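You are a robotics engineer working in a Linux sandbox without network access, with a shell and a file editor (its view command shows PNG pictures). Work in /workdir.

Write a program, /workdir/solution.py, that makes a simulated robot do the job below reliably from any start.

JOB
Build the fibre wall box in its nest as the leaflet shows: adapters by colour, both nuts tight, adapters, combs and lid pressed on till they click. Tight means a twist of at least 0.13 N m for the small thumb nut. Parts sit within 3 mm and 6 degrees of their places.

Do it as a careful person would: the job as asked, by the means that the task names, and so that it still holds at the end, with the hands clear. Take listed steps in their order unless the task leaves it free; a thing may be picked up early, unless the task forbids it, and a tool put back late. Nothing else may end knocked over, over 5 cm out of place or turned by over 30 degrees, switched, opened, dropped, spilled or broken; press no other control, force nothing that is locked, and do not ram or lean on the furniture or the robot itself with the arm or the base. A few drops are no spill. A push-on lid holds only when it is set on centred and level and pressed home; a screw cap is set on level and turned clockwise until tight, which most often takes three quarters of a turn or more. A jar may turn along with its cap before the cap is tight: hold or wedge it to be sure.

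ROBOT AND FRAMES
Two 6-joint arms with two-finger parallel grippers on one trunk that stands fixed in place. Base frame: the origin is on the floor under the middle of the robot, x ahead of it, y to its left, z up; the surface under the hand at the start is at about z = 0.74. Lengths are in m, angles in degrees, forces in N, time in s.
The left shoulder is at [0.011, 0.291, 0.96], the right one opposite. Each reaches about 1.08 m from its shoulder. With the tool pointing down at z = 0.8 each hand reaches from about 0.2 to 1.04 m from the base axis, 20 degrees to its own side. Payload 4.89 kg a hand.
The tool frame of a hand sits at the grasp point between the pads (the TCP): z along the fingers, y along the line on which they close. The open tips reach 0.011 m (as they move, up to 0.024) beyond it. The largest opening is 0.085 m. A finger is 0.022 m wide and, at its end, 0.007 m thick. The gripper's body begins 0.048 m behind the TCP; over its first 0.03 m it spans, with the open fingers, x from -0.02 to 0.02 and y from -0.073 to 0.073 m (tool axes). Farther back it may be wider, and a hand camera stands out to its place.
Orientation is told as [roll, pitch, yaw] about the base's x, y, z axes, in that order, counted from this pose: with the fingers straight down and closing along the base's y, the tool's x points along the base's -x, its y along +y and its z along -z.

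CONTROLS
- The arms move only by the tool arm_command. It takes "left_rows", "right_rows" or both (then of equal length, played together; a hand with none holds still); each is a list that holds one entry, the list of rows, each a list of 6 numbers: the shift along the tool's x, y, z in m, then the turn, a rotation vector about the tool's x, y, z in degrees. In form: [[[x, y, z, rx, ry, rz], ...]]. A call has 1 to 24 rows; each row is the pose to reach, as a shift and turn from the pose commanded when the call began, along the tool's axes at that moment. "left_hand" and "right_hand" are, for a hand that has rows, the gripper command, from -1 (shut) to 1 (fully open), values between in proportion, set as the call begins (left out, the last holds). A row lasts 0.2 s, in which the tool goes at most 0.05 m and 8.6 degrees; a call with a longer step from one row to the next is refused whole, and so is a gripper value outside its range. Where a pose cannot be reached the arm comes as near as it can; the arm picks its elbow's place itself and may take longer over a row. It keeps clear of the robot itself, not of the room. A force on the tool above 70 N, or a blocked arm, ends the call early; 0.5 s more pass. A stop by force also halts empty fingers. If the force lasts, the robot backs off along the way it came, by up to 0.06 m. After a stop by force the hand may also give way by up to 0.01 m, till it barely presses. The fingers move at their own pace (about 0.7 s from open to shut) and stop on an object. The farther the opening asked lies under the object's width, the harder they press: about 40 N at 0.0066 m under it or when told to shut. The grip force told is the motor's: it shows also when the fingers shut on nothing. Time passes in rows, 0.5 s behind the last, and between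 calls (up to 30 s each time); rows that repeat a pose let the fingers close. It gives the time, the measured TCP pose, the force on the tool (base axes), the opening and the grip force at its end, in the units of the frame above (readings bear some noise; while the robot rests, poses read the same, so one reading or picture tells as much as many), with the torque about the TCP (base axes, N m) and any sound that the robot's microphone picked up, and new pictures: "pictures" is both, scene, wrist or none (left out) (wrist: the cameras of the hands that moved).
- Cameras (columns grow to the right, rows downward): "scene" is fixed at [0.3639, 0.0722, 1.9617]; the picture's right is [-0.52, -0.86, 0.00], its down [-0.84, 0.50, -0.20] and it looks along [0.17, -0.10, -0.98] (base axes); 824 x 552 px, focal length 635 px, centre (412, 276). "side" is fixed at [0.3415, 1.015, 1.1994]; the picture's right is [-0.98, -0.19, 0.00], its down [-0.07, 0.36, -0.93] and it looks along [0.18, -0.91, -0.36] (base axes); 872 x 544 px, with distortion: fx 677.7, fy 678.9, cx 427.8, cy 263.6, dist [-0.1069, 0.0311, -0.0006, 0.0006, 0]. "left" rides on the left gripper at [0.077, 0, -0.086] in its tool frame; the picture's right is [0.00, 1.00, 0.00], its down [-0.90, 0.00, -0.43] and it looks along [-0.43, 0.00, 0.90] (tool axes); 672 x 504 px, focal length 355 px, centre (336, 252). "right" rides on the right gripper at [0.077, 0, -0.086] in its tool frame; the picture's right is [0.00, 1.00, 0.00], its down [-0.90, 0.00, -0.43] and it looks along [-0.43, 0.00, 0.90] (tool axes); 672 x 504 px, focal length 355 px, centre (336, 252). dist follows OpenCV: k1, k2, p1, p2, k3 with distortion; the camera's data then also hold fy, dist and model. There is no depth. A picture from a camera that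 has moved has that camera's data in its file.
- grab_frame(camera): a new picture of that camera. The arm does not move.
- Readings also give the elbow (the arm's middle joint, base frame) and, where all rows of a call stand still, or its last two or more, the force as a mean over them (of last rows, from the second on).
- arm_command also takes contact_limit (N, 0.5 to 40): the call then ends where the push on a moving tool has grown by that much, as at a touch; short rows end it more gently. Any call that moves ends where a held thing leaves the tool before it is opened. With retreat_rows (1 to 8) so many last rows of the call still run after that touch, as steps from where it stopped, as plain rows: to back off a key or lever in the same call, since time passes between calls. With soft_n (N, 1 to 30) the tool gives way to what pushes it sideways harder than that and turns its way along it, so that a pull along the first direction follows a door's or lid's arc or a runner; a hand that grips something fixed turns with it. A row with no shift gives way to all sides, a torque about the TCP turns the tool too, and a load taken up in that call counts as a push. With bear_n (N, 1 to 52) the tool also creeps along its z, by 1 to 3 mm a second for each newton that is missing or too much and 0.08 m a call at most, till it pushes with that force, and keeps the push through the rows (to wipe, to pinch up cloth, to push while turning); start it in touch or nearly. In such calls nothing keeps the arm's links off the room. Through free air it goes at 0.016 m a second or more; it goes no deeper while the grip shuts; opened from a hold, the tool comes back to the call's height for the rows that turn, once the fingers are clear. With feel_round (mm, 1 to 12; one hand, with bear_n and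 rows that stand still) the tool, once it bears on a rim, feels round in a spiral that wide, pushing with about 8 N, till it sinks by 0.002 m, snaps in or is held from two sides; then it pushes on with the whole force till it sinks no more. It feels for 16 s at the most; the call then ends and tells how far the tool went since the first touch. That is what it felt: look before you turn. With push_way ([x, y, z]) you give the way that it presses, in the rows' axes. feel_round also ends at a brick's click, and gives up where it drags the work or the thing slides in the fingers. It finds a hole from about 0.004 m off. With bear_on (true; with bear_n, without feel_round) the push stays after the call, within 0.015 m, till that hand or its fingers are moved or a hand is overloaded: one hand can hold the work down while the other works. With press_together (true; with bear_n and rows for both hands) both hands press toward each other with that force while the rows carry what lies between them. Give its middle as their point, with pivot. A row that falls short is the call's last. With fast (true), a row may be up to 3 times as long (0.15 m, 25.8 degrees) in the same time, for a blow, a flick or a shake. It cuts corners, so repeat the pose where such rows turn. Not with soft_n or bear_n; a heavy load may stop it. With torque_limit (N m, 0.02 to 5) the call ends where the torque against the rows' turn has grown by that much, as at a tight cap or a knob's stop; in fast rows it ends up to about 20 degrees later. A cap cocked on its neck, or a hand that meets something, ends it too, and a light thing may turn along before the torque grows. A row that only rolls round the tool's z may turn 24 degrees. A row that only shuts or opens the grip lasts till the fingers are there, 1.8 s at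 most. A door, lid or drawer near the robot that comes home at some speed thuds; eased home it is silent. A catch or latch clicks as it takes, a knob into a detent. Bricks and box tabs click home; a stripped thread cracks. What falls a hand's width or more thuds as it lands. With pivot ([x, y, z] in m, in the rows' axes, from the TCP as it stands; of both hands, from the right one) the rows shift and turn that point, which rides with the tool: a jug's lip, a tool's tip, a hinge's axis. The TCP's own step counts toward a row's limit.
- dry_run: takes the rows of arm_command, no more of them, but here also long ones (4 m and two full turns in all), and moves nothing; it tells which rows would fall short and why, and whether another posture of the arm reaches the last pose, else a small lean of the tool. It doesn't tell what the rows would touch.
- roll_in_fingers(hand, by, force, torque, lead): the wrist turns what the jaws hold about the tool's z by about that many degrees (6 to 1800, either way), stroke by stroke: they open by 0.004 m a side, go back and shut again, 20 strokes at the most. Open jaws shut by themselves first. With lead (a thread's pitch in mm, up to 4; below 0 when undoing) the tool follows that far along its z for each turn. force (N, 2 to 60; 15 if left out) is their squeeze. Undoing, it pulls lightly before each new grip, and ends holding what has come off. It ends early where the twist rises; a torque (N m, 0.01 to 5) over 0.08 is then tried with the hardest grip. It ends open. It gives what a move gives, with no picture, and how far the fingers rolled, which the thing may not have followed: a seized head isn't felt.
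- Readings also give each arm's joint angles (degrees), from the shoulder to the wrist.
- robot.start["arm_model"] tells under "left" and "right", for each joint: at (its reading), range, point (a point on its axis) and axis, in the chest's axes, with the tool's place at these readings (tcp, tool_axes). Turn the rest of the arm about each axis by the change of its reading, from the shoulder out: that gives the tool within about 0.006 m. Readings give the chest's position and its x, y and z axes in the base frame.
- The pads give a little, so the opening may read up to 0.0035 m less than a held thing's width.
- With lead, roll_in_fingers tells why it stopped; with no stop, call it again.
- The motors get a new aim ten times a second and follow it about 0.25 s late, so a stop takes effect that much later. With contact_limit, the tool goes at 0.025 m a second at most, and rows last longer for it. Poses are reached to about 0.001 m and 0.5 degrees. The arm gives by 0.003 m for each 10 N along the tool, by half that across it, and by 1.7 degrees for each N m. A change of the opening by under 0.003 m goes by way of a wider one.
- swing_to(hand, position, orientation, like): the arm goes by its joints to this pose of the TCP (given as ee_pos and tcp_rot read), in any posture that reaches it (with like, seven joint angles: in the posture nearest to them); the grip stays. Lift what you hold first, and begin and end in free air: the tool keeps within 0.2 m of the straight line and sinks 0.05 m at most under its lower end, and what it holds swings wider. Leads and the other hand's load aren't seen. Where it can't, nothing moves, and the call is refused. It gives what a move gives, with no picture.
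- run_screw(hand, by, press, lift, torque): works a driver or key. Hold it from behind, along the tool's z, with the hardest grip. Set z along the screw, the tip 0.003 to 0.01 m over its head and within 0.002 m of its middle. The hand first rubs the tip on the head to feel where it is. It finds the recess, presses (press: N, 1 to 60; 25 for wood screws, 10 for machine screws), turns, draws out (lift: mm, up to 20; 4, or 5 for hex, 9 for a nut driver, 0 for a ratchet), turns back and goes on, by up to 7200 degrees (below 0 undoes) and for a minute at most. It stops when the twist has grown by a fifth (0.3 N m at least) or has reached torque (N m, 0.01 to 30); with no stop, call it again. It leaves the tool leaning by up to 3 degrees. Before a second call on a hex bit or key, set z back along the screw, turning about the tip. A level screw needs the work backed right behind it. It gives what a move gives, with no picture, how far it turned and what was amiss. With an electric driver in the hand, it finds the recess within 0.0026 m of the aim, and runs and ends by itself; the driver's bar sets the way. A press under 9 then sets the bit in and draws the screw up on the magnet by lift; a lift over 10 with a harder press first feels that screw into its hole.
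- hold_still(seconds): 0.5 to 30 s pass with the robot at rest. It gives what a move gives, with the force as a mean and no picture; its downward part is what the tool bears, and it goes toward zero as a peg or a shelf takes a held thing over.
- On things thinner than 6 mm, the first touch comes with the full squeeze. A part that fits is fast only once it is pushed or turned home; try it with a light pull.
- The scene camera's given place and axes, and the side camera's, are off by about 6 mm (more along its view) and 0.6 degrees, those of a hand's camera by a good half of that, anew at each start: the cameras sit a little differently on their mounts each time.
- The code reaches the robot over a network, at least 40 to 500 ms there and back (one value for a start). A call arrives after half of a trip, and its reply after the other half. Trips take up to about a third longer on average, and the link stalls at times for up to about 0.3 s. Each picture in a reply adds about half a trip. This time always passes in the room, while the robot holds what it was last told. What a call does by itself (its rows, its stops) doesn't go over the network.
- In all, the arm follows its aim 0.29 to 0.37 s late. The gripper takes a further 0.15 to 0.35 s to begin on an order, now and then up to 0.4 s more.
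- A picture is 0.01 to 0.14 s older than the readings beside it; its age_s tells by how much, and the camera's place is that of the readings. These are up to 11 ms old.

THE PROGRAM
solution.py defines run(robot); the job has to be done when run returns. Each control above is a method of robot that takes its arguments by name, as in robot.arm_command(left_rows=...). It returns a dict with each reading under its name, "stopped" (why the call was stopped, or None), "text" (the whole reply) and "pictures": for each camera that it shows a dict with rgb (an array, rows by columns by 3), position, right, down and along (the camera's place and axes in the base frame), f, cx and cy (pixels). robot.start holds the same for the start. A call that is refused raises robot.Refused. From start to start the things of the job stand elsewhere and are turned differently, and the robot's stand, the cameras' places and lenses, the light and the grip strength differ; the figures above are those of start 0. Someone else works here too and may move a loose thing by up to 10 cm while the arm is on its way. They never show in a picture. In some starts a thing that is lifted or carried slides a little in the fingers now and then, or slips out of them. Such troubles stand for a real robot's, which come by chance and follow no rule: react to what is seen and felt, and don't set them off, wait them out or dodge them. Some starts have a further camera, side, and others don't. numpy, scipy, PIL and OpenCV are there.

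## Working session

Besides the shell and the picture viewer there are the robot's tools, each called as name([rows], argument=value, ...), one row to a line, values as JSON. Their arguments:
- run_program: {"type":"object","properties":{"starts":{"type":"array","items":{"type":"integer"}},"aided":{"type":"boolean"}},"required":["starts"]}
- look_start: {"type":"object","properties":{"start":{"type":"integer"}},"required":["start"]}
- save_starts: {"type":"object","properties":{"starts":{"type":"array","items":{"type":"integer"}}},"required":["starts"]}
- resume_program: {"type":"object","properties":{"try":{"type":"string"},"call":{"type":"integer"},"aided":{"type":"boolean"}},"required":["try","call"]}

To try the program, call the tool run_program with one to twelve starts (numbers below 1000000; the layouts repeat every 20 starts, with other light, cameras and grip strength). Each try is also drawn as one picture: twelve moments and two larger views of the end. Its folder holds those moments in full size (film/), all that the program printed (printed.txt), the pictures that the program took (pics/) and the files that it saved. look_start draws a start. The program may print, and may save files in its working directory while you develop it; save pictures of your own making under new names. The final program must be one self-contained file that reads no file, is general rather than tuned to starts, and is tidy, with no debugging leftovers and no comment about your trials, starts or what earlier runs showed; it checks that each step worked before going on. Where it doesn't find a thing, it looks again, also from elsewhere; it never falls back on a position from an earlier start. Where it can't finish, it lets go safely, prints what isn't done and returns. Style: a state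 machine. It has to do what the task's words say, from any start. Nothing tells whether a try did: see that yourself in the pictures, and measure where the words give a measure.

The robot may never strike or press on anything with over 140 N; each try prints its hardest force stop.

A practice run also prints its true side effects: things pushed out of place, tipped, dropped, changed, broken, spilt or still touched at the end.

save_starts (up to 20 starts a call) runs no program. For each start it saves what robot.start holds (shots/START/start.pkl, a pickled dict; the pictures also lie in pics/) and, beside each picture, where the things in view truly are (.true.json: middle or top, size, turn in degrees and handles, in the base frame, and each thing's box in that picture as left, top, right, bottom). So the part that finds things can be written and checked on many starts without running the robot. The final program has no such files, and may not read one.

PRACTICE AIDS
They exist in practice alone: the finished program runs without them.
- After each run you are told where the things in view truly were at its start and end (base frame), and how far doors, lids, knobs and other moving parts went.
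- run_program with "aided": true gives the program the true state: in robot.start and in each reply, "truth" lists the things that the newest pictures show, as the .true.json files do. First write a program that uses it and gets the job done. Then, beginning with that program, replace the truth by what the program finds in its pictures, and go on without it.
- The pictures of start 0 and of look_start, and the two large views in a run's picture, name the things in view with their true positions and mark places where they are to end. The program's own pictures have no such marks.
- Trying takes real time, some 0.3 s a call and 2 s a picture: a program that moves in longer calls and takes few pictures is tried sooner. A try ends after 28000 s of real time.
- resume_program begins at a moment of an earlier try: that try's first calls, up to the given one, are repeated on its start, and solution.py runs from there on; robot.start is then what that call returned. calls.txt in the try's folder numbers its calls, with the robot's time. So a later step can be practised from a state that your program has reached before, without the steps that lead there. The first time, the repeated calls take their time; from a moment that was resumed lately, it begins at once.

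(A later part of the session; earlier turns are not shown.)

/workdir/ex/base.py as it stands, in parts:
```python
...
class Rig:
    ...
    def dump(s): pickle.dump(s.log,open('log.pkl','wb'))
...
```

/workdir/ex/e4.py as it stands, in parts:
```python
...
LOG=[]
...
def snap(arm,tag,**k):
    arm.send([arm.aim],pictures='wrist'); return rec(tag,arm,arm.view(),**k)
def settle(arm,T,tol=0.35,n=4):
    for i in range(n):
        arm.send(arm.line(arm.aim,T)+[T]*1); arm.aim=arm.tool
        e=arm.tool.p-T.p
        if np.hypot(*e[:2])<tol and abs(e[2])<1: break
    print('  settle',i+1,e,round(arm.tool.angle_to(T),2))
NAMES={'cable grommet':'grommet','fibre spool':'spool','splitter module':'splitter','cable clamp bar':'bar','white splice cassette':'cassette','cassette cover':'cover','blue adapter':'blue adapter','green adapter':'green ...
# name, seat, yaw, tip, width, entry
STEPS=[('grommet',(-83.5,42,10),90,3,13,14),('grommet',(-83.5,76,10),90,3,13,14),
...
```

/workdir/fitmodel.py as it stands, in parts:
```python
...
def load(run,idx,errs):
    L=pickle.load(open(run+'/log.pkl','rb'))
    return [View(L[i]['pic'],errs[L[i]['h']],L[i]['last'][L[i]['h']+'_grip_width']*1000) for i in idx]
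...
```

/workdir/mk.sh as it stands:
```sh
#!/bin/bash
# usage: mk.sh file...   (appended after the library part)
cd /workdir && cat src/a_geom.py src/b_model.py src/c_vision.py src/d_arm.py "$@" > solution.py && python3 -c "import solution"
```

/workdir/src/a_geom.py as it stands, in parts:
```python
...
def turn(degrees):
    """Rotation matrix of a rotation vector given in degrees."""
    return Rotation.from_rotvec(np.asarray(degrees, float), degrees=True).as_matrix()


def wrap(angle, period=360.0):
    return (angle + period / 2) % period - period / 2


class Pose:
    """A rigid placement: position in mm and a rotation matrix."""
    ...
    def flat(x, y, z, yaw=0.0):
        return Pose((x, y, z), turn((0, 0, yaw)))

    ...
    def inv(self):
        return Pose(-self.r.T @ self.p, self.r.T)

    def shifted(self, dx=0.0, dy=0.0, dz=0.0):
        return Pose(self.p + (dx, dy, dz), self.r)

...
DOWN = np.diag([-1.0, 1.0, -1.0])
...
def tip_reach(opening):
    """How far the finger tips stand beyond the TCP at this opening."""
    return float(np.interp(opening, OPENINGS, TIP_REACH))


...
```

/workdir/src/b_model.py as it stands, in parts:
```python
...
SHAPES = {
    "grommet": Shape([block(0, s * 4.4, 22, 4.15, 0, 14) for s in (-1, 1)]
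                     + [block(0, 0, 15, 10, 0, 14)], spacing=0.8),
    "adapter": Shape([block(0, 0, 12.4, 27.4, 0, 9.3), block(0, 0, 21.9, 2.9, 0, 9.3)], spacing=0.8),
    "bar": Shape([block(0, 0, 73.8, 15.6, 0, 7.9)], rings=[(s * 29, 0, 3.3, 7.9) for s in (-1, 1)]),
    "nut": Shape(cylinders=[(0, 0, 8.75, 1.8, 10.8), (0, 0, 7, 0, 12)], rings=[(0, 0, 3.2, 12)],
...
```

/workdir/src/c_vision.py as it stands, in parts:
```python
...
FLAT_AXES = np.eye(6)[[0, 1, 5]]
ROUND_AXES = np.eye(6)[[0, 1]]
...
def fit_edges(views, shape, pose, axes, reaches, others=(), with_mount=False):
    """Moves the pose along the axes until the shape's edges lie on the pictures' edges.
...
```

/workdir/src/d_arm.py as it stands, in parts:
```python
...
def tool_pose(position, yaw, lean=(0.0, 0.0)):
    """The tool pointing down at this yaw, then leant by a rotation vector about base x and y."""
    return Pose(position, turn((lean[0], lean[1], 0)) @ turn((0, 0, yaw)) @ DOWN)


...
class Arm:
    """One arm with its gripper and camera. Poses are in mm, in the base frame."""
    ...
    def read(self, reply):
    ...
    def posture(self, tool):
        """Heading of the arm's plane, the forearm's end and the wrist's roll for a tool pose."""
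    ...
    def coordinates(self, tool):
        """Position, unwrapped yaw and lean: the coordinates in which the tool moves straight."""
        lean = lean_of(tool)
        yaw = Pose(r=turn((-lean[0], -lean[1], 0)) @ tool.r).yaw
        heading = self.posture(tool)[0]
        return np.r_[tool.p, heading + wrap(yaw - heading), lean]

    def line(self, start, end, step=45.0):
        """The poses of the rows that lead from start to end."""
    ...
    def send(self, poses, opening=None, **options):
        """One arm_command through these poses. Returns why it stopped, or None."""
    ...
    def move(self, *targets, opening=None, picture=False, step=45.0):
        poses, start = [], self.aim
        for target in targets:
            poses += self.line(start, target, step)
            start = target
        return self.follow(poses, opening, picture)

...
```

```bash
cd /workdir
python3 - <<'EOF'
s=open('/workdir/ex/e4.py').read()
head=s[:s.index('# name, seat')]
body='''
STEPS=[('bar',(-50,59,16),90,1.5,15.6,19),('nut',(-50,30,24),0,4,17.6,11),('nut',(-50,88,24),0,4,17.6,11),
 ('splitter',(36,0,10),90,5,19.7,4),('spool',(36,72,10),0,2,44,40),('spool',(36,-72,10),0,2,44,40),('cassette',(36,0,24.7),90,1.5,56,26),
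 ('comb',(36,28,27.3),0,4.5,23.7,4),('comb',(36,-28,27.3),0,4.5,23.7,4),('cover',(36,0,33.4),90,1.5,55.8,17),('lid',(0,0,23.3),0,31.5,27.8,28)]
def st(a,tag,S=None):
    r=a.reply
    print('  ',tag,'t',r['t'],'d',(S.inv()@a.tool).p*(-1,1,-1) if S else '', 'F',a.force,'T',r[a.name+'_torque'],'w',round(a.opening,1),'g',a.squeeze,r['stopped'],r.get('heard'),[l for l in r['text'].split('\\n') if 'heard' in l])
def truths(r):
    t=r['truth']
    if isinstance(t,dict): t=t['things']
    return [[NAMES[t['name']],Pose.flat(t['centre'][0]*1000,t['centre'][1]*1000,740,t['yaw']+(90 if t['name']=='splice comb' else 0))] for t in t if t['name'] in NAMES]
def nut(a,S,k):
    heading=a.posture(a.tool)[0]; c=a.tool.p.copy()
    def at(yaw,z): return tool_pose((c[0],c[1],z),heading+yaw)
    z=c[2]; a.send([a.aim]*2,opening=23)
    for i in range(14):
        y0=a.coordinates(a.aim)[3]-heading; n=int(np.ceil(abs(135-y0)/22.6))
        a.send([at(y0+(135-y0)*(j+1)/n,z) for j in range(n)]); st(a,'back',S)
        a.send([a.aim],opening=14.5); st(a,'shut',S)
        a.send([at(135-22.5*(j+1),z-0.6*(j+1)/12) for j in range(12)],torque_limit=0.06); st(a,'turn yaw %.0f'%(a.coordinates(a.tool)[3]-heading),S)
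        z-=0.6
        if a.reply['stopped']:
            print(a.reply['text']); z=a.tool.p[2]; break
        a.send([a.aim],opening=23)
    snap(a,'nut down')
    a.send([a.aim],opening=23); y0=a.coordinates(a.aim)[3]-heading; n=int(np.ceil(abs(135-y0)/22.6))
    a.send([at(y0+(135-y0)*(j+1)/n,z) for j in range(n)]); st(a,'back',S)
    a.send([a.aim],opening=0); st(a,'shut',S)
    y=135
    for i in range(24):
        y-=6; a.send([at(y+3,z),at(y,z),at(y,z)]); st(a,'tight %.0f'%(a.coordinates(a.tool)[3]-heading),S)
        if abs(a.reply[a.name+'_torque'][2])>(0.2 if k else 0.5) or 'heard' in a.reply['text']: break
def run(robot):
    np.set_printoptions(precision=2,suppress=True)
    arms=[Arm(robot,'left'),Arm(robot,'right')]
    park={a.name:tool_pose((440,430 if a.side>0 else -350,1020),0) for a in arms}
    for a in arms: a.move(park[a.name])
    parts=truths(robot.arm_command(left_rows=[[[0]*6]],pictures='both'))+[['lid',Pose.flat(758,298.5,740,5)]]
    for a,b,m in zip(arms,((646.94,44.8,740.07,.03),(647.03,45.37,740.47,.12)),([3.68,.98,-6.5,.05,.48,-.19],[1.29,1.64,.3,-.32,-.1,-.12])):
        a.box=Pose.flat(*b); a.mount_error[:]=m
    last=None
    try:
      for name,seat,yaw,tip,width,entry in STEPS:
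        kind=name.split()[-1]; sh=SHAPES[kind]
        part=[p for p in parts if p[0]==name][0]; parts.remove(part); P=part[1]
        a=arms[0] if P.p[1]>50 else arms[1]
        if last is not None and last is not a: last.move(last.aim.shifted(dz=80),park[last.name])
        last=a
        G=Pose((0,0,tip+tip_reach(width)),DOWN)
        for k in range(3):
            P=Pose.flat(P.p[0],P.p[1],a.box.p[2],0 if kind in('nut','spool') else wrap(P.yaw,180))
            print(name,a.name,P.p,P.yaw)
            a.move((P@G).shifted(dz=65),(P@G).shifted(dz=40),opening=width+16)
            v=snap(a,'pre '+name,P=(P.p,P.r))
            if kind=='lid': break
            t=min([p for n,p in truths(robot.arm_command(left_rows=[[[0]*6]],pictures='both')) if n==name]+[P.shifted(500)],key=lambda p:np.linalg.norm(p.p-P.p))
            if not 4<np.linalg.norm(t.p-P.p)<130: break
            P=t; print('  moved')
        P2,sup=fit_edges([v],sh,P,ROUND_AXES if kind in('nut','spool') else FLAT_AXES,(10,6,4,3,2,1.5))
        print('  fit',P2.p-P.p,round(P2.yaw-P.yaw,2),round(sup,2)); P=P2
        settle(a,P@G,n=2)
        a.send([a.aim],opening=0); st(a,'closed',P@G)
        held=a.tool.inv()@P; print('  held',held.p)
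        held=Pose((held.p[0],0,held.p[2]),DOWN)
        snap(a,'closed '+name,held=(held.p,held.r))
        S=a.box@Pose.flat(*seat,yaw*a.side)@held.inv()
        a.move(a.aim.shifted(dz=65),S.shifted(dz=max(50,entry+15)),S.shifted(dz=entry+4))
        settle(a,S.shifted(dz=entry+3),n=3)
        v=snap(a,'above '+name,held=(held.p,held.r)); st(a,'above',S)
        for dz in (entry-3,entry/2-2,0,-2.5):
            if kind=='nut' and dz<=0: break
            a.send(a.line(a.aim,S.shifted(dz=dz),2)+[S.shifted(dz=dz)]*2,contact_limit=10); st(a,'down',S)
            if a.reply['stopped']: break
        if kind=='nut':
            nut(a,S,seat[1]>50)
        else:
            if kind in('comb','lid'):
                for dz in (-4,-6,-8,-10,-12)+((-15,-18,-21) if kind=='lid' else ()):
                    a.send(a.line(a.aim,S.shifted(dz=dz),2)+[S.shifted(dz=dz)]*3); st(a,'press %d'%dz,S)
                    if 'heard' in a.reply['text']: print(a.reply.keys()); break
            z=a.tool.p[2]; a.send(a.line(a.aim,S.shifted(dz=z-S.p[2]),5)+[S.shifted(dz=z-S.p[2])]*2); st(a,'eased',S)
            snap(a,'in '+name)
        a.send([a.aim],opening=width+8); st(a,'open',S)
        a.move(a.aim.shifted(dz=40)); snap(a,'after '+name); st(a,'after',S)
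        a.move(a.aim.shifted(dz=25))
      a.move(a.aim.shifted(dz=60),park[a.name])
    finally:
        pickle.dump(LOG,open('log.pkl','wb'))
'''
open('/workdir/ex/e5.py','w').write(head+body)
EOF
./mk.sh ex/e5.py
```

```text
(no output)
```

run_program(starts=[0], aided=true)

```text
start 0: the program crashed; ended at 568 s after 339 calls; force stops 0; side effects: none; picture: runs/007_start0/film.png
truly, at the start (base frame, m): cable grommet middle [0.388, -0.058, 0.747], turned 78.0 degrees; cable grommet middle [0.535, -0.247, 0.747], turned -106.0 degrees; fibre spool middle [0.472, -0.027, 0.747], turned 103.0 degrees; fibre spool middle [0.534, -0.411, 0.747], turned 31.0 degrees; splitter module middle [0.725, -0.373, 0.746], turned 86.0 degrees; cable clamp bar middle [0.451, 0.081, 0.744], turned 140.0 degrees; white splice cassette middle [0.878, -0.335, 0.744], turned -95.0 degrees; cassette cover middle [0.796, -0.051, 0.744], turned -104.0 degrees; blue adapter middle [0.68, -0.187, 0.745], turned -114.0 degrees; blue adapter middle [0.538, -0.173, 0.745], turned 112.0 degrees; green adapter middle [0.531, -0.324, 0.745], turned 179.0 degrees; green adapter middle [0.618, -0.121, 0.745], turned -59.0 degrees; small thumb nut middle [0.644, 0.393, 0.746], turned -126.0 degrees; small thumb nut middle [0.418, 0.411, 0.746], turned 50.0 degrees; splice comb middle [0.443, -0.185, 0.745], turned -41.0 degrees; splice comb middle [0.602, -0.362, 0.745], turned -165.0 degrees
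truly, at the end (base frame, m): cable grommet middle [0.388, -0.058, 0.747], turned 78.0 degrees; cable grommet middle [0.535, -0.247, 0.747], turned -106.0 degrees; fibre spool middle [0.683, 0.118, 0.757], turned 106.0 degrees; fibre spool middle [0.683, -0.026, 0.757], turned 31.0 degrees; splitter module middle [0.683, 0.046, 0.756], turned -90.0 degrees; cable clamp bar middle [0.597, 0.104, 0.76], turned -90.0 degrees; white splice cassette middle [0.682, 0.046, 0.769], turned 90.0 degrees; cassette cover middle [0.683, 0.046, 0.778], turned 90.0 degrees; blue adapter middle [0.68, -0.187, 0.745], turned -114.0 degrees; blue adapter middle [0.538, -0.173, 0.745], turned 112.0 degrees; green adapter middle [0.531, -0.324, 0.745], turned 179.0 degrees; green adapter middle [0.618, -0.121, 0.745], turned -59.0 degrees; small thumb nut middle [0.597, 0.075, 0.77], turned -157.0 degrees; small thumb nut middle [0.597, 0.133, 0.77], turned 23.0 degrees; splice comb middle [0.683, 0.074, 0.774], turned -90.0 degrees; splice comb middle [0.682, 0.018, 0.774], turned -89.0 degrees
5 d [-1.01  0.36  1.7 ] F [ 1.04  0.18 -0.52] T [-0.02, -0.02, 0.0] w 23.9 g 39.4 None None []
   open t 517.9 d [-0.91  0.36  2.  ] F [ 0.18  0.13 -0.15] T [-0.01, -0.01, 0.0] w 31.8 g 0.1 None None []
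   after t 519.8 d [-1.11 -0.04 41.6 ] F [ 0.39 -0.1   0.32] T [-0.02, 0.02, 0.0] w 31.8 g 0.0 None None []
cover right [796.   -51.   740.47] 76.0
  fit [0.51 0.77 0.  ] 0.5 0.99
  settle 2 [-0.21  0.33  0.07] 0.22
   closed t 530.8 d [-0.05  0.31  0.57] F [0.11 0.04 0.28] T [0.02, 0.02, -0.02] w 55.9 g 39.8 None None []
  held [-0.01 -0.23 21.83]
  settle 1 [-0.03  0.05 -0.3 ] 0.49
   above t 540.7 d [-0.05 -0.03 19.7 ] F [ 0.08 -0.21 -0.5 ] T [-0.02, 0.03, -0.01] w 55.9 g 39.7 None None []
   down t 542.5 d [-0.05  0.07 13.7 ] F [-0.13  0.12 -0.09] T [-0.02, -0.02, -0.03] w 55.9 g 39.3 None None []
   down t 544.5 d [ 0.55 -0.13  5.8 ] F [-0.4  -0.88  0.14] T [-0.01, -0.01, 0.01] w 55.9 g 39.3 None None []
   down t 546.5 d [ 0.55 -0.13  0.7 ] F [-0.07 -0.13  2.31] T [0.03, -0.02, 0.0] w 55.9 g 39.8 None None []
   down t 548.0 d [ 0.55 -0.03  0.7 ] F [-1.7  -1.38  8.34] T [-0.01, 0.06, -0.02] w 55.9 g 39.6 None None []
   eased t 549.4 d [ 0.55 -0.03  0.7 ] F [-0.14 -0.23  2.68] T [0.16, 0.03, -0.02] w 55.9 g 39.7 None None []
   open t 551.8 d [ 0.35 -0.03 -0.3 ] F [-0.06 -0.17  1.  ] T [0.01, -0.02, 0.0] w 64.0 g 0.1 None None []
   after t 553.7 d [ 0.25 -0.03 39.  ] F [-0.09  0.07 -0.03] T [0.0, 0.0, -0.04] w 64.0 g 0.0 None None []
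lid left [758.   298.5  740.07] 5.0
  fit [-0.12  0.65  0.  ] 2.34 0.12
  settle 2 [0.42 0.05 0.15] 0.43
   closed t 566.4 d [ 0.17 -0.37  0.55] F [0.31 0.7  1.48] T [0.0, 0.0, -0.01] w 0.0 g 29.8 None None []
  held [ 0.37  0.56 55.73]
Traceback (most recent call last):
  File "solution.py", line 650, in run
    a.move(a.aim.shifted(dz=65),S.shifted(dz=max(50,entry+15)),S.shifted(dz=entry+4))
    ~~~~~~^^^^^^^^^^^^^^^^^^^^^^^^^^^^^^^^^^^^^^^^^^^^^^^^^^^^^^^^^^^^^^^^^^^^^^^^^^^
  File "solution.py", line 562, in move
    return self.follow(poses, opening, picture)
           ~~~~~~~~~~~^^^^^^^^^^^^^^^^^^^^^^^^^
  File "solution.py", line 554, in follow
    raise Interrupted(stopped)
<run_path>.Interrupted: stopped in row 3 (left hand): the held thing left the tool; the commanded pose is now the measured one
```

```bash
cd /workdir && grep -v -E '^(left_|right_|chest|stops so|t:)' runs/007_start0/printed.txt | sed 's/None None \[\]//' | cut -c1-200 | head -230
```

```text
bar left [451.    81.   740.07] -40.0
  fit [-0.42 -0.67  0.  ] 0.46 0.96
  settle 2 [0.02 0.07 0.33] 0.12
   closed t 13.9 d [0.05 0.13 0.43] F [-0.23 -0.08  0.07] T [0.0, -0.01, -0.02] w 16.0 g 39.8 
  held [ 0.05 -0.09 26.13]
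  settle 3 [ 0.19  0.48 -0.5 ] 0.42
   above t 24.5 d [ 0.38 -0.19 21.5 ] F [ 0.38  0.35 -0.11] T [0.03, -0.01, -0.01] w 16.0 g 39.3 
   down t 26.4 d [-0.02 -0.29 16.2 ] F [ 0.01  0.18 -0.14] T [0.02, -0.01, 0.02] w 16.0 g 40.3 
   down t 28.6 d [-0.62  0.21  7.6 ] F [ 0.01 -0.26 -0.5 ] T [0.01, 0.01, 0.04] w 16.0 g 39.7 
   down t 30.5 d [-0.72 -0.29  0.3 ] F [-0.07  0.05 -0.04] T [0.0, 0.0, 0.02] w 16.0 g 39.6 
   down t 32.1 d [-0.72 -0.39 -0.2 ] F [-0.8   0.8   4.14] T [-0.12, 0.01, -0.03] w 16.0 g 39.5 
   eased t 33.5 d [-0.72 -0.39 -0.1 ] F [ 0.26 -0.16  0.55] T [-0.02, 0.0, 0.0] w 16.0 g 40.2 
   open t 36.3 d [-0.72 -0.39 -0.1 ] F [ 0.01  0.12 -0.09] T [0.0, 0.0, -0.01] w 23.4 g 0.0 
   after t 38.3 d [-1.02 -0.59 40.1 ] F [0.11 0.01 0.43] T [-0.01, 0.01, -0.01] w 23.9 g 0.0 
nut left [644.   393.   740.07] -0.0
  fit [ 0.48 -0.69  0.  ] 0.0 0.82
  settle 2 [-0.08  0.19 -0.54] 0.14
   closed t 48.9 d [-0.08  0.09 -0.64] F [ 0.08  0.08 -0.2 ] T [-0.02, -0.02, 0.01] w 17.7 g 40.1 
  held [-0.08 -0.05 27.53]
  settle 3 [ 0.05  0.23 -1.1 ] 0.46
   above t 57.4 d [ 0.15  0.23 12.9 ] F [-0.11  0.04 -0.37] T [0.0, -0.02, -0.02] w 17.7 g 40.1 
   down t 59.2 d [-0.05  0.23  8.9 ] F [-0.15 -0.06 -0.18] T [0.0, 0.02, 0.01] w 17.7 g 39.7 
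   down t 61.0 d [0.15 0.13 5.  ] F [-0.3   0.    1.36] T [-0.04, 0.03, -0.04] w 17.7 g 39.6 
   back t 64.5 d [0.25 0.03 5.8 ] F [ 0.6  1.5 -0.8] T [0.03, 0.03, -0.01] w 23.7 g 0.1 
   shut t 65.7 d [ 0.15 -0.07  5.9 ] F [0.03 0.01 0.23] T [-0.03, -0.05, 0.01] w 17.8 g 14.6 
   turn yaw -135 t 68.9 d [0.45 0.83 5.1 ] F [-0.1 -0.5 -0.7] T [0.01, 0.01, 0.03] w 17.8 g 14.7 
   back t 73.9 d [0.45 0.73 5.2 ] F [-0.1  0.8  0.7] T [-0.02, 0.03, -0.02] w 23.2 g 0.1 
   shut t 75.2 d [0.45 0.73 5.1 ] F [-0.23  0.15  0.09] T [0.03, -0.02, 0.01] w 18.1 g 15.0 
   turn yaw -135 t 78.4 d [0.45 0.43 4.7 ] F [ 1.3  0.9 -0.4] T [0.02, -0.01, 0.02] w 18.1 g 15.2 
   back t 83.1 d [0.45 0.43 4.7 ] F [ 0.4  0.8 -0.1] T [0.0, 0.0, -0.01] w 23.3 g 0.1 
   shut t 84.5 d [0.45 0.43 4.8 ] F [-0.05 -0.01  0.17] T [-0.01, 0.0, -0.02] w 17.8 g 15.3 
   turn yaw -135 t 87.6 d [0.35 0.43 4.2 ] F [-0.5 -0.3  0.1] T [-0.02, 0.02, 0.01] w 17.8 g 14.6 
   back t 92.2 d [0.25 0.33 3.6 ] F [ 0.2 -0.2  0.4] T [-0.01, 0.03, 0.03] w 23.1 g 0.1 
   shut t 93.6 d [0.35 0.43 3.6 ] F [ 0.01 -0.03 -0.06] T [0.02, 0.03, -0.01] w 18.1 g 15.3 
   turn yaw -135 t 96.8 d [-0.05  0.43  3.  ] F [ 0.6  0.1 -0.4] T [0.07, -0.02, 0.03] w 18.1 g 15.5 
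   back t 101.5 d [0.15 0.33 3.2 ] F [0.3 0.4 0.8] T [0.01, 0.0, 0.0] w 23.1 g 0.1 
   shut t 102.8 d [0.15 0.33 3.2 ] F [ 0.06  0.19 -0.04] T [-0.02, 0.0, -0.05] w 18.1 g 15.3 
   turn yaw -135 t 106.0 d [0.15 0.53 2.6 ] F [ 0.1 -0.9 -0.5] T [0.03, -0.02, 0.02] w 18.1 g 15.7 
   back t 110.6 d [0.15 0.53 2.8 ] F [-0.1 -0.3 -0.3] T [-0.01, -0.02, 0.02] w 23.1 g 0.0 
   shut t 111.9 d [0.05 0.43 2.8 ] F [-0.23 -0.02  0.06] T [-0.01, 0.02, 0.0] w 18.1 g 15.6 
   turn yaw -135 t 115.1 d [0.15 0.43 2.3 ] F [-0.1 -0.3  0.5] T [0.02, 0.0, 0.03] w 18.1 g 15.3 
   back t 119.6 d [0.15 0.33 1.8 ] F [-0.1  0.3 -1.6] T [-0.02, 0.03, -0.02] w 23.3 g 0.1 
   shut t 121.0 d [-0.05  0.33  1.9 ] F [-0.17  0.01  0.28] T [0.01, 0.02, 0.02] w 18.3 g 14.9 
   turn yaw -135 t 124.3 d [0.05 0.63 1.  ] F [0.7 0.3 0.3] T [0.02, 0.02, 0.03] w 18.3 g 15.5 
   back t 129.1 d [0.15 0.73 1.1 ] F [0.1 0.4 0.4] T [-0.01, 0.0, 0.02] w 23.4 g 0.1 
   shut t 130.4 d [0.25 0.63 1.2 ] F [ 0.1  -0.09  0.26] T [-0.01, -0.05, 0.02] w 17.8 g 15.0 
   turn yaw -132 t 133.8 d [0.15 0.73 0.7 ] F [ 0.1  0.6 -0.5] T [-0.02, 0.0, -0.04] w 17.8 g 16.1 stopped in row 12 (left hand): the torque grew by the amount asked; the commanded pose is now the mea
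left joints allow a turn about the tool's z of: [40.0, -300.0]
stopped in row 12 (left hand): the torque grew by the amount asked; the commanded pose is now the measured one
   back t 139.6 d [0.15 0.33 0.8 ] F [-0.1 -0.2  0.7] T [0.0, 0.02, 0.0] w 23.0 g 0.1 
   shut t 140.9 d [0.05 0.33 1.  ] F [-0.15 -0.12  0.15] T [0.03, -0.02, 0.01] w 17.6 g 39.7 
   tight 130 t 142.3 d [0.05 0.33 0.9 ] F [-0.4 -0.4 -0.2] T [-0.02, -0.01, 0.05] w 17.6 g 40.5 
   tight 124 t 143.7 d [0.05 0.33 0.9 ] F [0.6 0.2 0.3] T [0.01, 0.04, 0.06] w 17.6 g 39.6 
   tight 118 t 145.0 d [0.05 0.33 0.9 ] F [ 0.  -0.4 -0.5] T [0.02, 0.0, 0.09] w 17.6 g 39.8 
   tight 112 t 146.4 d [0.15 0.33 0.9 ] F [-1.1 -0.2 -0.5] T [0.01, 0.03, 0.12] w 17.6 g 40.2 
   tight 106 t 147.8 d [0.05 0.03 1.  ] F [1.3 3.  2.7] T [0.02, 0.02, 0.11] w 17.3 g 39.7 
   tight 100 t 149.1 d [-0.05 -0.07  1.  ] F [ 0.3 -0.3 -0.4] T [0.01, 0.02, 0.15] w 17.5 g 40.0 
   tight 94 t 150.5 d [-0.05  0.03  1.  ] F [0.2 0.3 0. ] T [-0.01, 0.06, 0.21] w 17.5 g 39.7 
   tight 88 t 151.8 d [-0.05  0.03  1.  ] F [-0.4  0.8  0.6] T [-0.01, 0.0, 0.23] w 17.5 g 40.1 
   tight 82 t 153.2 d [-0.15  0.03  1.  ] F [-0.4  0.8  0.1] T [0.0, -0.01, 0.17] w 18.0 g 39.6 
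   tight 76 t 154.6 d [-0.15  0.03  1.  ] F [-0.2  1.   0. ] T [0.0, -0.01, 0.1] w 18.0 g 39.9 
   tight 70 t 155.9 d [-0.25  0.13  1.  ] F [-0.3  0.5 -0.5] T [-0.02, 0.01, 0.05] w 17.5 g 39.8 
   tight 64 t 157.3 d [-0.25  0.13  0.9 ] F [-0.6  0.7  0.3] T [-0.02, 0.01, 0.14] w 17.5 g 40.0 
   tight 58 t 158.7 d [-0.25  0.23  0.9 ] F [0.2 0.8 0.3] T [0.06, 0.02, 0.19] w 17.5 g 40.2 
   tight 52 t 160.0 d [-0.25  0.23  0.9 ] F [-0.9  0.2  0.2] T [0.0, 0.01, 0.16] w 17.8 g 39.5 
   tight 46 t 161.4 d [-0.25  0.33  0.9 ] F [ 0.2 -0.2  0.6] T [-0.01, 0.02, 0.15] w 17.8 g 40.1 
   tight 40 t 162.8 d [-0.25  0.33  0.9 ] F [ 0.8  0.1 -0.6] T [0.05, 0.01, 0.16] w 17.8 g 40.3 
   tight 34 t 164.1 d [-0.25  0.43  0.9 ] F [ 0.8 -0.2  0.4] T [0.0, -0.03, 0.11] w 17.8 g 40.1 
   tight 28 t 165.5 d [-0.15  0.43  0.9 ] F [ 0.3 -0.4 -0.2] T [-0.04, 0.0, 0.22] w 17.8 g 39.8 
   tight 22 t 166.8 d [0.15 0.43 0.9 ] F [-1.9  1.7  0.6] T [0.0, 0.05, 0.18] w 17.8 g 40.0 
   tight 16 t 168.2 d [0.35 0.53 0.9 ] F [-0.5  0.5  0.4] T [0.1, 0.0, 0.2] w 18.1 g 40.3 
   tight 10 t 169.6 d [-0.05  0.23  0.8 ] F [-0.2 -0.3 -0.1] T [0.03, 0.0, 0.18] w 18.1 g 40.4 
   tight 4 t 171.0 d [0.15 0.33 0.8 ] F [0.9 0.8 0.9] T [0.01, 0.02, 0.09] w 17.6 g 40.1 
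   tight -2 t 172.3 d [0.25 0.33 0.8 ] F [ 0.1  0.2 -0.7] T [-0.01, 0.0, 0.15] w 17.4 g 39.8 
   tight -8 t 173.7 d [0.25 0.43 0.8 ] F [-0.5  0.1 -0.6] T [0.03, 0.01, 0.21] w 17.7 g 40.3 
   open t 175.5 d [0.25 0.43 0.8 ] F [ 0.02  0.   -0.09] T [0.03, 0.02, 0.01] w 25.5 g 0.1 
   after t 177.4 d [-0.25 -0.37 41.9 ] F [ 0.08  0.29 -0.06] T [0.0, 0.0, -0.02] w 25.5 g 0.0 
nut left [418.   411.   740.07] -0.0
  fit [-0.01 -0.34  0.  ] 0.0 0.95
  settle 2 [-0.49  0.04 -0.24] 0.42
   closed t 187.1 d [-0.49  0.04 -0.34] F [0.12 0.05 0.01] T [-0.04, 0.0, -0.01] w 17.4 g 39.6 
  held [-0.44 -0.09 27.83]
  settle 3 [-0.36  0.43  0.3 ] 0.1
   above t 195.7 d [-0.36  0.43 14.3 ] F [-0.13 -0.08 -0.04] T [0.02, 0.01, 0.0] w 17.4 g 39.8 
   down t 197.8 d [-0.16  0.23  7.9 ] F [ 0.06 -0.32 -0.3 ] T [-0.05, -0.02, -0.05] w 17.4 g 39.6 
   down t 199.5 d [-0.46 -0.07  4.7 ] F [-1.32 -0.06  3.04] T [0.05, 0.0, 0.01] w 17.4 g 40.1 
   back t 203.6 d [-0.76  0.33  4.5 ] F [0.4 0.  0.6] T [-0.03, 0.0, 0.02] w 23.5 g 0.1 
   shut t 205.0 d [-0.46  0.43  4.6 ] F [1.19 1.07 0.05] T [0.03, -0.03, 0.01] w 17.4 g 14.7 
   turn yaw -135 t 208.2 d [-0.36  0.43  4.1 ] F [-0.6  0.4 -0.2] T [0.01, 0.03, 0.01] w 17.4 g 14.0 
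   back t 212.7 d [-0.36  0.43  3.5 ] F [-0.2  0.2  0.4] T [-0.02, 0.0, 0.0] w 22.6 g 0.1 
   shut t 214.1 d [-0.16  0.13  3.6 ] F [ 0.84  0.93 -0.1 ] T [0.0, 0.01, -0.03] w 17.5 g 15.3 
   turn yaw -135 t 217.2 d [-0.06  0.23  3.  ] F [-0.2  0.5 -0.4] T [-0.02, -0.02, 0.01] w 17.5 g 15.3 
   back t 221.8 d [-0.46  0.53  3.2 ] F [ 0.4  0.2 -0.2] T [-0.01, -0.03, 0.0] w 23.1 g 0.0 
   shut t 223.1 d [-0.36  0.13  3.3 ] F [ 0.93  0.91 -0.06] T [0.02, -0.01, -0.01] w 17.4 g 15.5 
   turn yaw -135 t 226.3 d [-0.56 -0.57  2.7 ] F [ 2.8 -2.4  2.3] T [0.03, -0.04, -0.03] w 17.4 g 15.1 
   back t 230.8 d [-0.06  0.03  2.5 ] F [ 0.3 -0.7 -0.1] T [-0.02, -0.01, 0.02] w 22.6 g 0.0 
   shut t 232.0 d [-0.06  0.03  2.6 ] F [ 0.09  0.28 -0.02] T [-0.01, -0.02, 0.01] w 17.4 g 15.5 
   turn yaw -135 t 235.2 d [-0.26 -0.17  2.  ] F [-0.2 -0.2 -0.5] T [0.0, 0.0, 0.01] w 17.4 g 15.0 
   back t 239.7 d [-0.06 -0.27  2.2 ] F [-1.   0.1 -1.1] T [0.0, 0.02, 0.0] w 22.8 g 0.1 
   shut t 240.9 d [ 0.04 -0.17  2.  ] F [ 1.07 -0.04  0.22] T [-0.03, 0.01, 0.0] w 17.4 g 15.4 
   turn yaw -136 t 244.0 d [0.14 0.13 1.5 ] F [ 2.2 -2.6  0.6] T [0.02, -0.03, 0.03] w 17.4 g 15.4 
   back t 248.5 d [-0.06  0.33  1.5 ] F [ 0.1 -0.7  0.7] T [0.01, 0.01, -0.02] w 22.9 g 0.1 
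   shut t 249.9 d [-0.06 -0.37  1.9 ] F [ 1.84  0.02 -0.19] T [-0.04, -0.04, 0.05] w 17.6 g 15.2 
   turn yaw -135 t 253.1 d [ 0.14 -0.07  1.2 ] F [ 3.9 -2.5 -0.1] T [0.03, 0.0, 0.05] w 17.6 g 15.2 
   back t 257.6 d [-0.36  0.13  1.  ] F [0.  1.  0.2] T [0.01, -0.03, -0.02] w 22.8 g 0.0 
   shut t 258.8 d [-0.06  0.23  1.1 ] F [0.62 0.18 0.16] T [-0.01, -0.01, 0.01] w 16.9 g 15.3 
   turn yaw -135 t 261.9 d [-0.26  0.13  0.5 ] F [0.9 1.2 2.1] T [0.0, 0.0, -0.02] w 16.9 g 15.0 
   back t 266.9 d [-0.56 -0.47 -0.2 ] F [-0.1  0.   0.1] T [0.0, 0.02, -0.02] w 22.6 g 0.0 
   shut t 268.3 d [ 0.34 -0.07 -0.1 ] F [ 2.27  0.52 -0.21] T [-0.01, -0.05, -0.02] w 17.1 g 15.6 
   turn yaw -128 t 271.6 d [-0.06 -0.37 -0.6 ] F [-0.6 -0.3  0.5] T [0.01, 0.03, -0.05] w 17.1 g 15.3 stopped in row 12 (left hand): the torque grew by the amount asked; the commanded pose is now the 
left joints allow a turn about the tool's z of: [40.0, -300.0]
stopped in row 12 (left hand): the torque grew by the amount asked; the commanded pose is now the measured one
   back t 277.1 d [-0.26  0.03 -0.5 ] F [ 0.   0.1 -1. ] T [-0.02, 0.01, -0.01] w 22.7 g 0.0 
   shut t 278.5 d [-0.06  0.13 -0.4 ] F [ 0.15 -0.04  0.07] T [0.04, -0.06, 0.0] w 17.4 g 40.0 
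   tight 130 t 279.8 d [-0.06  0.23 -0.3 ] F [-0.3  0.7  0.8] T [0.02, -0.02, 0.04] w 17.4 g 39.4 
   tight 124 t 281.2 d [ 0.04  0.23 -0.3 ] F [1.  0.6 0.3] T [0.01, 0.05, 0.1] w 17.4 g 39.9 
   tight 118 t 282.6 d [ 0.04  0.23 -0.3 ] F [-0.2  0.6  0.1] T [-0.05, -0.01, 0.12] w 17.4 g 40.1 
   tight 112 t 284.0 d [ 0.24  0.33 -0.3 ] F [ 1.5 -0.2  0. ] T [0.06, 0.05, 0.19] w 17.4 g 39.3 
   tight 106 t 285.4 d [ 0.34  0.33 -0.3 ] F [ 0.4 -0.3 -0.5] T [-0.01, -0.02, 0.17] w 17.8 g 39.6 
   tight 100 t 286.7 d [ 0.34  0.43 -0.3 ] F [-0.3  0.3  0.1] T [0.0, 0.0, 0.11] w 17.8 g 39.3 
   tight 94 t 288.1 d [ 0.14 -0.07 -0.3 ] F [ 0.5  0.5 -0.4] T [-0.01, 0.01, 0.11] w 17.8 g 40.8 
   tight 88 t 289.4 d [ 0.14 -0.07 -0.3 ] F [ 0.   0.3 -0.1] T [-0.04, 0.02, 0.08] w 17.7 g 39.7 
   tight 82 t 290.8 d [ 0.24 -0.07 -0.3 ] F [ 0.3 -0.1 -0.2] T [0.02, 0.01, 0.18] w 17.7 g 39.6 
   tight 76 t 292.1 d [ 0.14  0.23 -0.4 ] F [ 0.  -0.4  0.6] T [-0.03, 0.02, 0.23] w 17.7 g 39.9 
   open t 293.5 d [ 0.14  0.23 -0.3 ] F [ 0.18  0.18 -0.07] T [0.01, 0.01, -0.01] w 25.7 g 0.0 
   after t 295.4 d [-0.16 -0.57 39.1 ] F [ 0.    0.   -0.31] T [0.0, 0.0, -0.02] w 25.7 g 0.0 
splitter right [ 725.   -373.    740.47] 86.0
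  fit [0.34 0.31 0.  ] -0.12 0.9
  settle 2 [ 0.36 -1.01  0.66] 0.19
   closed t 308.7 d [-0.98 -0.43  0.66] F [-0.02  0.05  0.42] T [-0.02, 0.02, -0.02] w 19.8 g 40.3 
  held [-0.93  0.48 29.73]
  settle 3 [-0.43  0.53 -0.  ] 0.42
   above t 321.1 d [-0.53 -0.43  7.  ] F [ 0.18 -0.14 -0.34] T [0.0, 0.0, 0.0] w 19.8 g 39.7 
   down t 323.1 d [ 0.17 -0.03  1.  ] F [-0.48 -1.23  1.61] T [0.02, -0.03, 0.03] w 19.8 g 40.1 
   down t 324.5 d [ 0.07 -0.03  0.3 ] F [ 0.05 -0.4   0.34] T [-0.02, 0.01, 0.01] w 19.8 g 40.3 
   down t 325.9 d [ 0.07 -0.03  0.3 ] F [ 0.11 -0.08 -0.15] T [0.03, 0.0, -0.01] w 19.8 g 40.3 
   down t 327.4 d [-0.03 -0.03  0.1 ] F [-0.39  0.02  3.58] T [-0.09, 0.04, 0.03] w 19.8 g 39.6 
   eased t 328.8 d [ 0.07 -0.03  0.3 ] F [ 0.32 -0.26  0.87] T [-0.04, 0.04, 0.03] w 19.8 g 39.3 
   open t 331.7 d [ 0.07 -0.03  0.3 ] F [-0.13  0.    0.16] T [-0.02, -0.03, -0.01] w 27.3 g 0.0 
   after t 333.6 d [-0.02  0.97 38.9 ] F [0.07 0.03 0.17] T [-0.02, 0.03, 0.0] w 28.0 g 0.1 
spool right [472.   -27.   740.47] -0.0
  fit [-0.01  0.49  0.  ] 0.0 0.86
  settle 2 [ 0.31 -0.89 -0.19] 0.22
   closed t 344.5 d [ 0.41 -0.89 -0.19] F [0.02 0.1  0.03] T [0.01, 0.0, -0.02] w 42.4 g 39.1 
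  held [ 0.37  0.81 23.53]
  settle 3 [ 0.05 -0.85 -0.6 ] 0.12
   above t 352.8 d [-0.05 -0.85 42.3 ] F [-0.08 -0.13 -0.22] T [-0.01, 0.0, -0.04] w 42.4 g 39.5 
   down t 354.7 d [-0.05  0.15 37.5 ] F [ 0.08  0.15 -0.22] T [-0.01, -0.02, -0.01] w 42.4 g 38.9 
   down t 357.9 d [-0.04  0.35 18.3 ] F [ 0.03 -0.13  0.06] T [0.01, -0.01, 0.02] w 42.4 g 39.6 
   down t 360.8 d [-0.04  0.55  4.6 ] F [-1.99 -0.24  9.33] T [-0.3, 0.06, -0.06] w 42.4 g 39.6 
   down t 362.4 d [0.06 0.65 4.4 ] F [-2.85 -0.38 13.67] T [-0.44, 0.04, -0.1] w 42.4 g 38.9 
   eased t 363.9 d [0.06 0.45 5.1 ] F [-0.18 -0.38  1.75] T [0.01, 0.01, 0.0] w 42.4 g 39.7 
   open t 366.3 d [-0.34  0.85  4.8 ] F [-0.26 -0.13  0.69] T [0.03, -0.02, -0.01] w 52.7 g 0.0 
   after t 368.2 d [-0.05 -0.45 44.3 ] F [-0.24  0.2  -0.19] T [0.01, 0.02, 0.0] w 52.7 g 0.0 
spool right [ 534.   -411.    740.47] -0.0
  fit [ 0.4  -0.02  0.  ] 0.0 0.89
  settle 2 [-0.5  -0.38  0.01] 0.14
   closed t 379.3 d [-0.5  -0.38  0.11] F [ 0.18 -0.13  0.18] T [0.02, 0.01, 0.0] w 43.8 g 40.1 
  held [-0.5   0.42 23.83]
  settle 3 [-0.48  0.06  0.4 ] 0.29
   above t 388.1 d [-0.48  0.06 43.4 ] F [ 0.18 -0.08 -0.44] T [-0.02, -0.02, -0.02] w 43.8 g 39.5 
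   down t 390.2 d [-0.48  0.16 36.  ] F [ 0.   -0.18 -0.16] T [0.0, 0.0, -0.01] w 43.8 g 38.9 
   down t 393.4 d [-0.28  0.16 17.5 ] F [-0.04  0.24 -0.36] T [0.0, 0.01, -0.02] w 43.8 g 39.1 
   down t 396.0 d [-0.28  0.26  4.6 ] F [-0.1 -0.2  1.3] T [0.06, 0.04, 0.0] w 43.8 g 38.9 stopped in row 10 (right hand): the force on the tool changed by as much as was asked; the commanded pose now
   eased t 397.4 d [ 0.32 -0.25  4.8 ] F [-0.4  -0.15  0.5 ] T [0.03, 0.02, -0.01] w 43.8 g 38.4 
   open t 399.8 d [ 0.22 -0.54  4.1 ] F [-0.3  -1.28  0.9 ] T [-0.06, 0.0, -0.01] w 52.4 g 0.0 
   after t 401.8 d [ 0.72  0.25 44.3 ] F [-0.11  0.1   0.08] T [-0.01, -0.02, 0.02] w 52.4 g 0.1 
cassette right [ 878.   -335.    740.47] 85.0
  fit [-0.29  0.51  0.  ] 0.1 1.0
  settle 2 [-0.21  1.29 -0.58] 0.22
   closed t 412.9 d [1.38 0.23 0.22] F [0.05 0.14 0.18] T [0.05, 0.07, 0.0] w 55.9 g 40.2 
  held [ 1.3  -0.19 21.44]
  settle 3 [-0.33 -0.74 -0.01] 0.22
   above t 425.3 d [ 0.74 -0.33 28.99] F [ 0.1   0.23 -0.31] T [0.01, -0.03, 0.03] w 55.9 g 40.3 
   down t 427.3 d [-0.26  0.07 23.39] F [-0.2  -0.11 -0.47] T [0.02, 0.01, 0.0] w 55.9 g 39.3 
   down t 429.7 d [-0.06  0.97 10.89] F [-0.22 -0.18 -0.31] T [0.02, -0.06, -0.03] w 55.9 g 39.4 
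   down t 432.0 d [-0.16  0.47  0.79] F [-0.2  -3.23  0.95] T [-0.01, 0.01, 0.03] w 55.9 g 39.8 
   down t 433.6 d [-0.06  0.57  0.39] F [ 0.1  -3.46  5.31] T [-0.12, 0.03, -0.03] w 55.9 g 39.6 
   eased t 435.0 d [-0.06  0.17  0.59] F [ 1.14 -2.3   0.77] T [0.06, 0.0, -0.05] w 55.9 g 39.7 
   open t 437.4 d [-1.06  0.87  0.39] F [-0.11 -0.75  0.18] T [-0.01, 0.0, 0.0] w 63.6 g 0.1 
   after t 439.3 d [-0.56  0.37 40.69] F [ 0.   -0.19 -0.15] T [-0.01, -0.02, 0.0] w 63.6 g 0.0 
comb right [ 443.   -185.    740.47] 49.00000000000001
  fit [ 0.37 -0.03  0.  ] 0.12 1.0
  settle 2 [-0.07  0.33 -0.05] 0.19
   closed t 451.2 d [0.06 0.28 0.05] F [ 0.   -0.16  0.23] T [-0.02, 0.03, 0.03] w 23.9 g 39.9 
  held [ 0.26 -0.28 28.43]
  settle 3 [0.47 0.15 0.2 ] 0.48
   above t 461.6 d [0.57 0.15 7.3 ] F [-0.03  0.    0.37] T [-0.02, -0.01, -0.04] w 23.9 g 39.7 
   down t 463.6 d [-0.33 -0.25  1.7 ] F [ 0.03 -0.35  0.27] T [0.0, -0.01, 0.03] w 23.9 g 39.9 
   down t 465.0 d [-0.13 -0.45  1.3 ] F [ 0.39 -0.09  1.73] T [0.0, -0.01, -0.01] w 23.9 g 39.8 None snap ['heard: snap']
   down t 466.3 d [-0.13 -0.45  1.  ] F [ 1.06 -0.22  0.22] T [0.03, -0.04, 0.02] w 23.9 g 40.0 
   down t 467.9 d [-0.13 -0.35  0.9 ] F [-1.   -0.87  5.88] T [0.02, -0.02, 0.02] w 23.9 g 40.1 
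   press -4 t 469.5 d [-0.03 -0.35  0.9 ] F [-1.71 -1.63  8.08] T [-0.02, 0.04, 0.0] w 23.9 g 39.8 
   press -6 t 471.0 d [ 0.17 -0.15  0.9 ] F [-2.7  -2.16 11.73] T [0.01, 0.06, -0.01] w 23.9 g 39.8 
   press -8 t 472.6 d [ 0.37 -0.05  0.9 ] F [-3.57 -3.03 15.52] T [-0.06, 0.08, -0.01] w 23.9 g 39.6 
   press -10 t 474.1 d [ 0.37 -0.05  0.8 ] F [-3.15 -1.12 18.9 ] T [-0.05, 0.03, -0.03] w 23.9 g 40.3 
   press -12 t 475.7 d [0.37 0.05 0.8 ] F [-2.14 -2.82 22.51] T [-0.06, 0.06, 0.01] w 23.9 g 39.9 
   eased t 477.5 d [-0.13 -0.05  1.7 ] F [ 0.38 -0.06 -0.26] T [0.02, 0.03, 0.01] w 23.9 g 39.9 
   open t 479.7 d [-0.03 -0.05  1.6 ] F [-0.01  0.22 -0.15] T [0.02, -0.03, 0.0] w 32.0 g 0.0 
   after t 481.6 d [-0.53  0.06 41.5 ] F [-0.39  0.15 -0.11] T [0.0, -0.02, -0.02] w 32.0 g 0.0 
comb right [ 602.   -362.    740.47] -75.0
  fit [0.61 0.37 0.  ] 0.5 0.99
  settle 2 [ 0.79 -0.37  0.05] 0.36
   closed t 491.9 d [0.47 0.69 0.15] F [-0.04  0.    0.04] T [0.01, 0.01, 0.0] w 24.6 g 39.9 
  held [ 0.62 -0.69 28.53]
  settle 2 [-0.11 -0.15  0.  ] 0.24
   above t 499.6 d [-0.11 -0.15  7.  ] F [-0.05 -0.16  0.07] T [-0.01, 0.0, -0.01] w 23.9 g 40.0 
   down t 501.6 d [-1.01  0.56  1.7 ] F [ 0.16 -0.17  0.99] T [-0.03, 0.0, -0.02] w 23.9 g 40.0 
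   down t 503.0 d [-0.61  0.35  0.9 ] F [ 0.32 -0.85  1.34] T [0.03, -0.01, 0.0] w 23.9 g 39.5 None snap ['heard: snap']
   down t 504.4 d [-0.51  0.35  0.9 ] F [-0.19 -0.55  0.43] T [-0.02, 0.0, 0.03] w 23.9 g 40.0 
   down t 505.9 d [-0.51  0.35  0.9 ] F [-1.39 -1.08  6.03] T [0.01, 0.02, -0.01] w 23.9 g 39.8 
   press -4 t 507.5 d [-0.41  0.35  0.9 ] F [-1.89 -1.27  7.89] T [-0.04, 0.03, 0.01] w 23.9 g 40.0 
   press -6 t 509.1 d [-0.31  0.45  0.9 ] F [-3.04 -1.85 12.  ] T [-0.06, 0.07, 0.04] w 23.9 g 39.9 
   press -8 t 510.6 d [-0.31  0.35  0.9 ] F [-2.34 -0.46 15.68] T [-0.03, 0.06, 0.02] w 23.9 g 40.1 
   press -10 t 512.2 d [-0.31  0.45  0.9 ] F [-0.89 -1.69 19.11] T [-0.03, 0.05, 0.05] w 23.9 g 40.2 
   press -12 t 513.7 d [-0.11  0.35  0.8 ] F [-3.96 -1.56 23.35] T [-0.08, 0.1, 0.04] w 23.9 g 39.7 
   eased t 515.5 d [-1.01  0.36  1.7 ] F [ 1.04  0.18 -0.52] T [-0.02, -0.02, 0.0] w 23.9 g 39.4 
   open t 517.9 d [-0.91  0.36  2.  ] F [ 0.18  0.13 -0.15] T [-0.01, -0.01, 0.0] w 31.8 g 0.1 
   after t 519.8 d [-1.11 -0.04 41.6 ] F [ 0.39 -0.1   0.32] T [-0.02, 0.02, 0.0] w 31.8 g 0.0 
cover right [796.   -51.   740.47] 76.0
  fit [0.51 0.77 0.  ] 0.5 0.99
  settle 2 [-0.21  0.33  0.07] 0.22
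   closed t 530.8 d [-0.05  0.31  0.57] F [0.11 0.04 0.28] T [0.02, 0.02, -0.02] w 55.9 g 39.8 
  held [-0.01 -0.23 21.83]
  settle 1 [-0.03  0.05 -0.3 ] 0.49
   above t 540.7 d [-0.05 -0.03 19.7 ] F [ 0.08 -0.21 -0.5 ] T [-0.02, 0.03, -0.01] w 55.9 g 39.7 
   down t 542.5 d [-0.05  0.07 13.7 ] F [-0.13  0.12 -0.09] T [-0.02, -0.02, -0.03] w 55.9 g 39.3 
   down t 544.5 d [ 0.55 -0.13  5.8 ] F [-0.4  -0.88  0.14] T [-0.01, -0.01, 0.01] w 55.9 g 39.3 
   down t 546.5 d [ 0.55 -0.13  0.7 ] F [-0.07 -0.13  2.31] T [0.03, -0.02, 0.0] w 55.9 g 39.8 
   down t 548.0 d [ 0.55 -0.03  0.7 ] F [-1.7  -1.38  8.34] T [-0.01, 0.06, -0.02] w 55.9 g 39.6 
```

```bash
cd /workdir && cat > sh.py <<'EOF'
import pickle,sys,numpy as np,cv2
L=pickle.load(open(sys.argv[1]+'/log.pkl','rb'))
if len(sys.argv)==2:
    for i,e in enumerate(L): print(i,e['tag'],e['h'],end=' | ')
else:
    ims=[]
    for i in sys.argv[2:]:
        e=L[int(i)]; im=np.ascontiguousarray((255*np.clip(e['pic']['rgb']/220.,0,1)**.75).astype(np.uint8)[...,::-1]); cv2.putText(im,i+' '+e['tag'],(5,20),0,.6,(0,255,255),2); ims.append(im)
    n=2 if len(ims)<=4 else 3
    while len(ims)%n: ims.append(0*ims[0])
    cv2.imwrite('v/a.png',np.vstack([np.hstack(ims[i:i+n]) for i in range(0,len(ims),n)]))
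EOF
python3 sh.py runs/007_start0; python3 sh.py runs/007_start0 -1 -2 -3 22 23 24
```

```text
0 pre bar left | 1 closed bar left | 2 above bar left | 3 in bar left | 4 after bar left | 5 pre nut left | 6 closed nut left | 7 above nut left | 8 nut down left | 9 after nut left | 10 pre nut left | 11 closed nut left | 12 above nut left | 13 nut down left | 14 after nut left | 15 pre splitter right | 16 closed splitter right | 17 above splitter right | 18 in splitter right | 19 after splitter right | 20 pre spool right | 21 closed spool right | 22 above spool right | 23 in spool right | 24 after spool right | 25 pre spool right | 26 closed spool right | 27 above spool right | 28 in spool right | 29 after spool right | 30 pre cassette right | 31 closed cassette right | 32 above cassette right | 33 in cassette right | 34 after cassette right | 35 pre comb right | 36 closed comb right | 37 above comb right | 38 in comb right | 39 after comb right | 40 pre comb right | 41 closed comb right | 42 above comb right | 43 in comb right | 44 after comb right | 45 pre cover right | 46 closed cover right | 47 above cover right | 48 in cover right | 49 after cover right | 50 pre lid left | 51 closed lid left | 
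```

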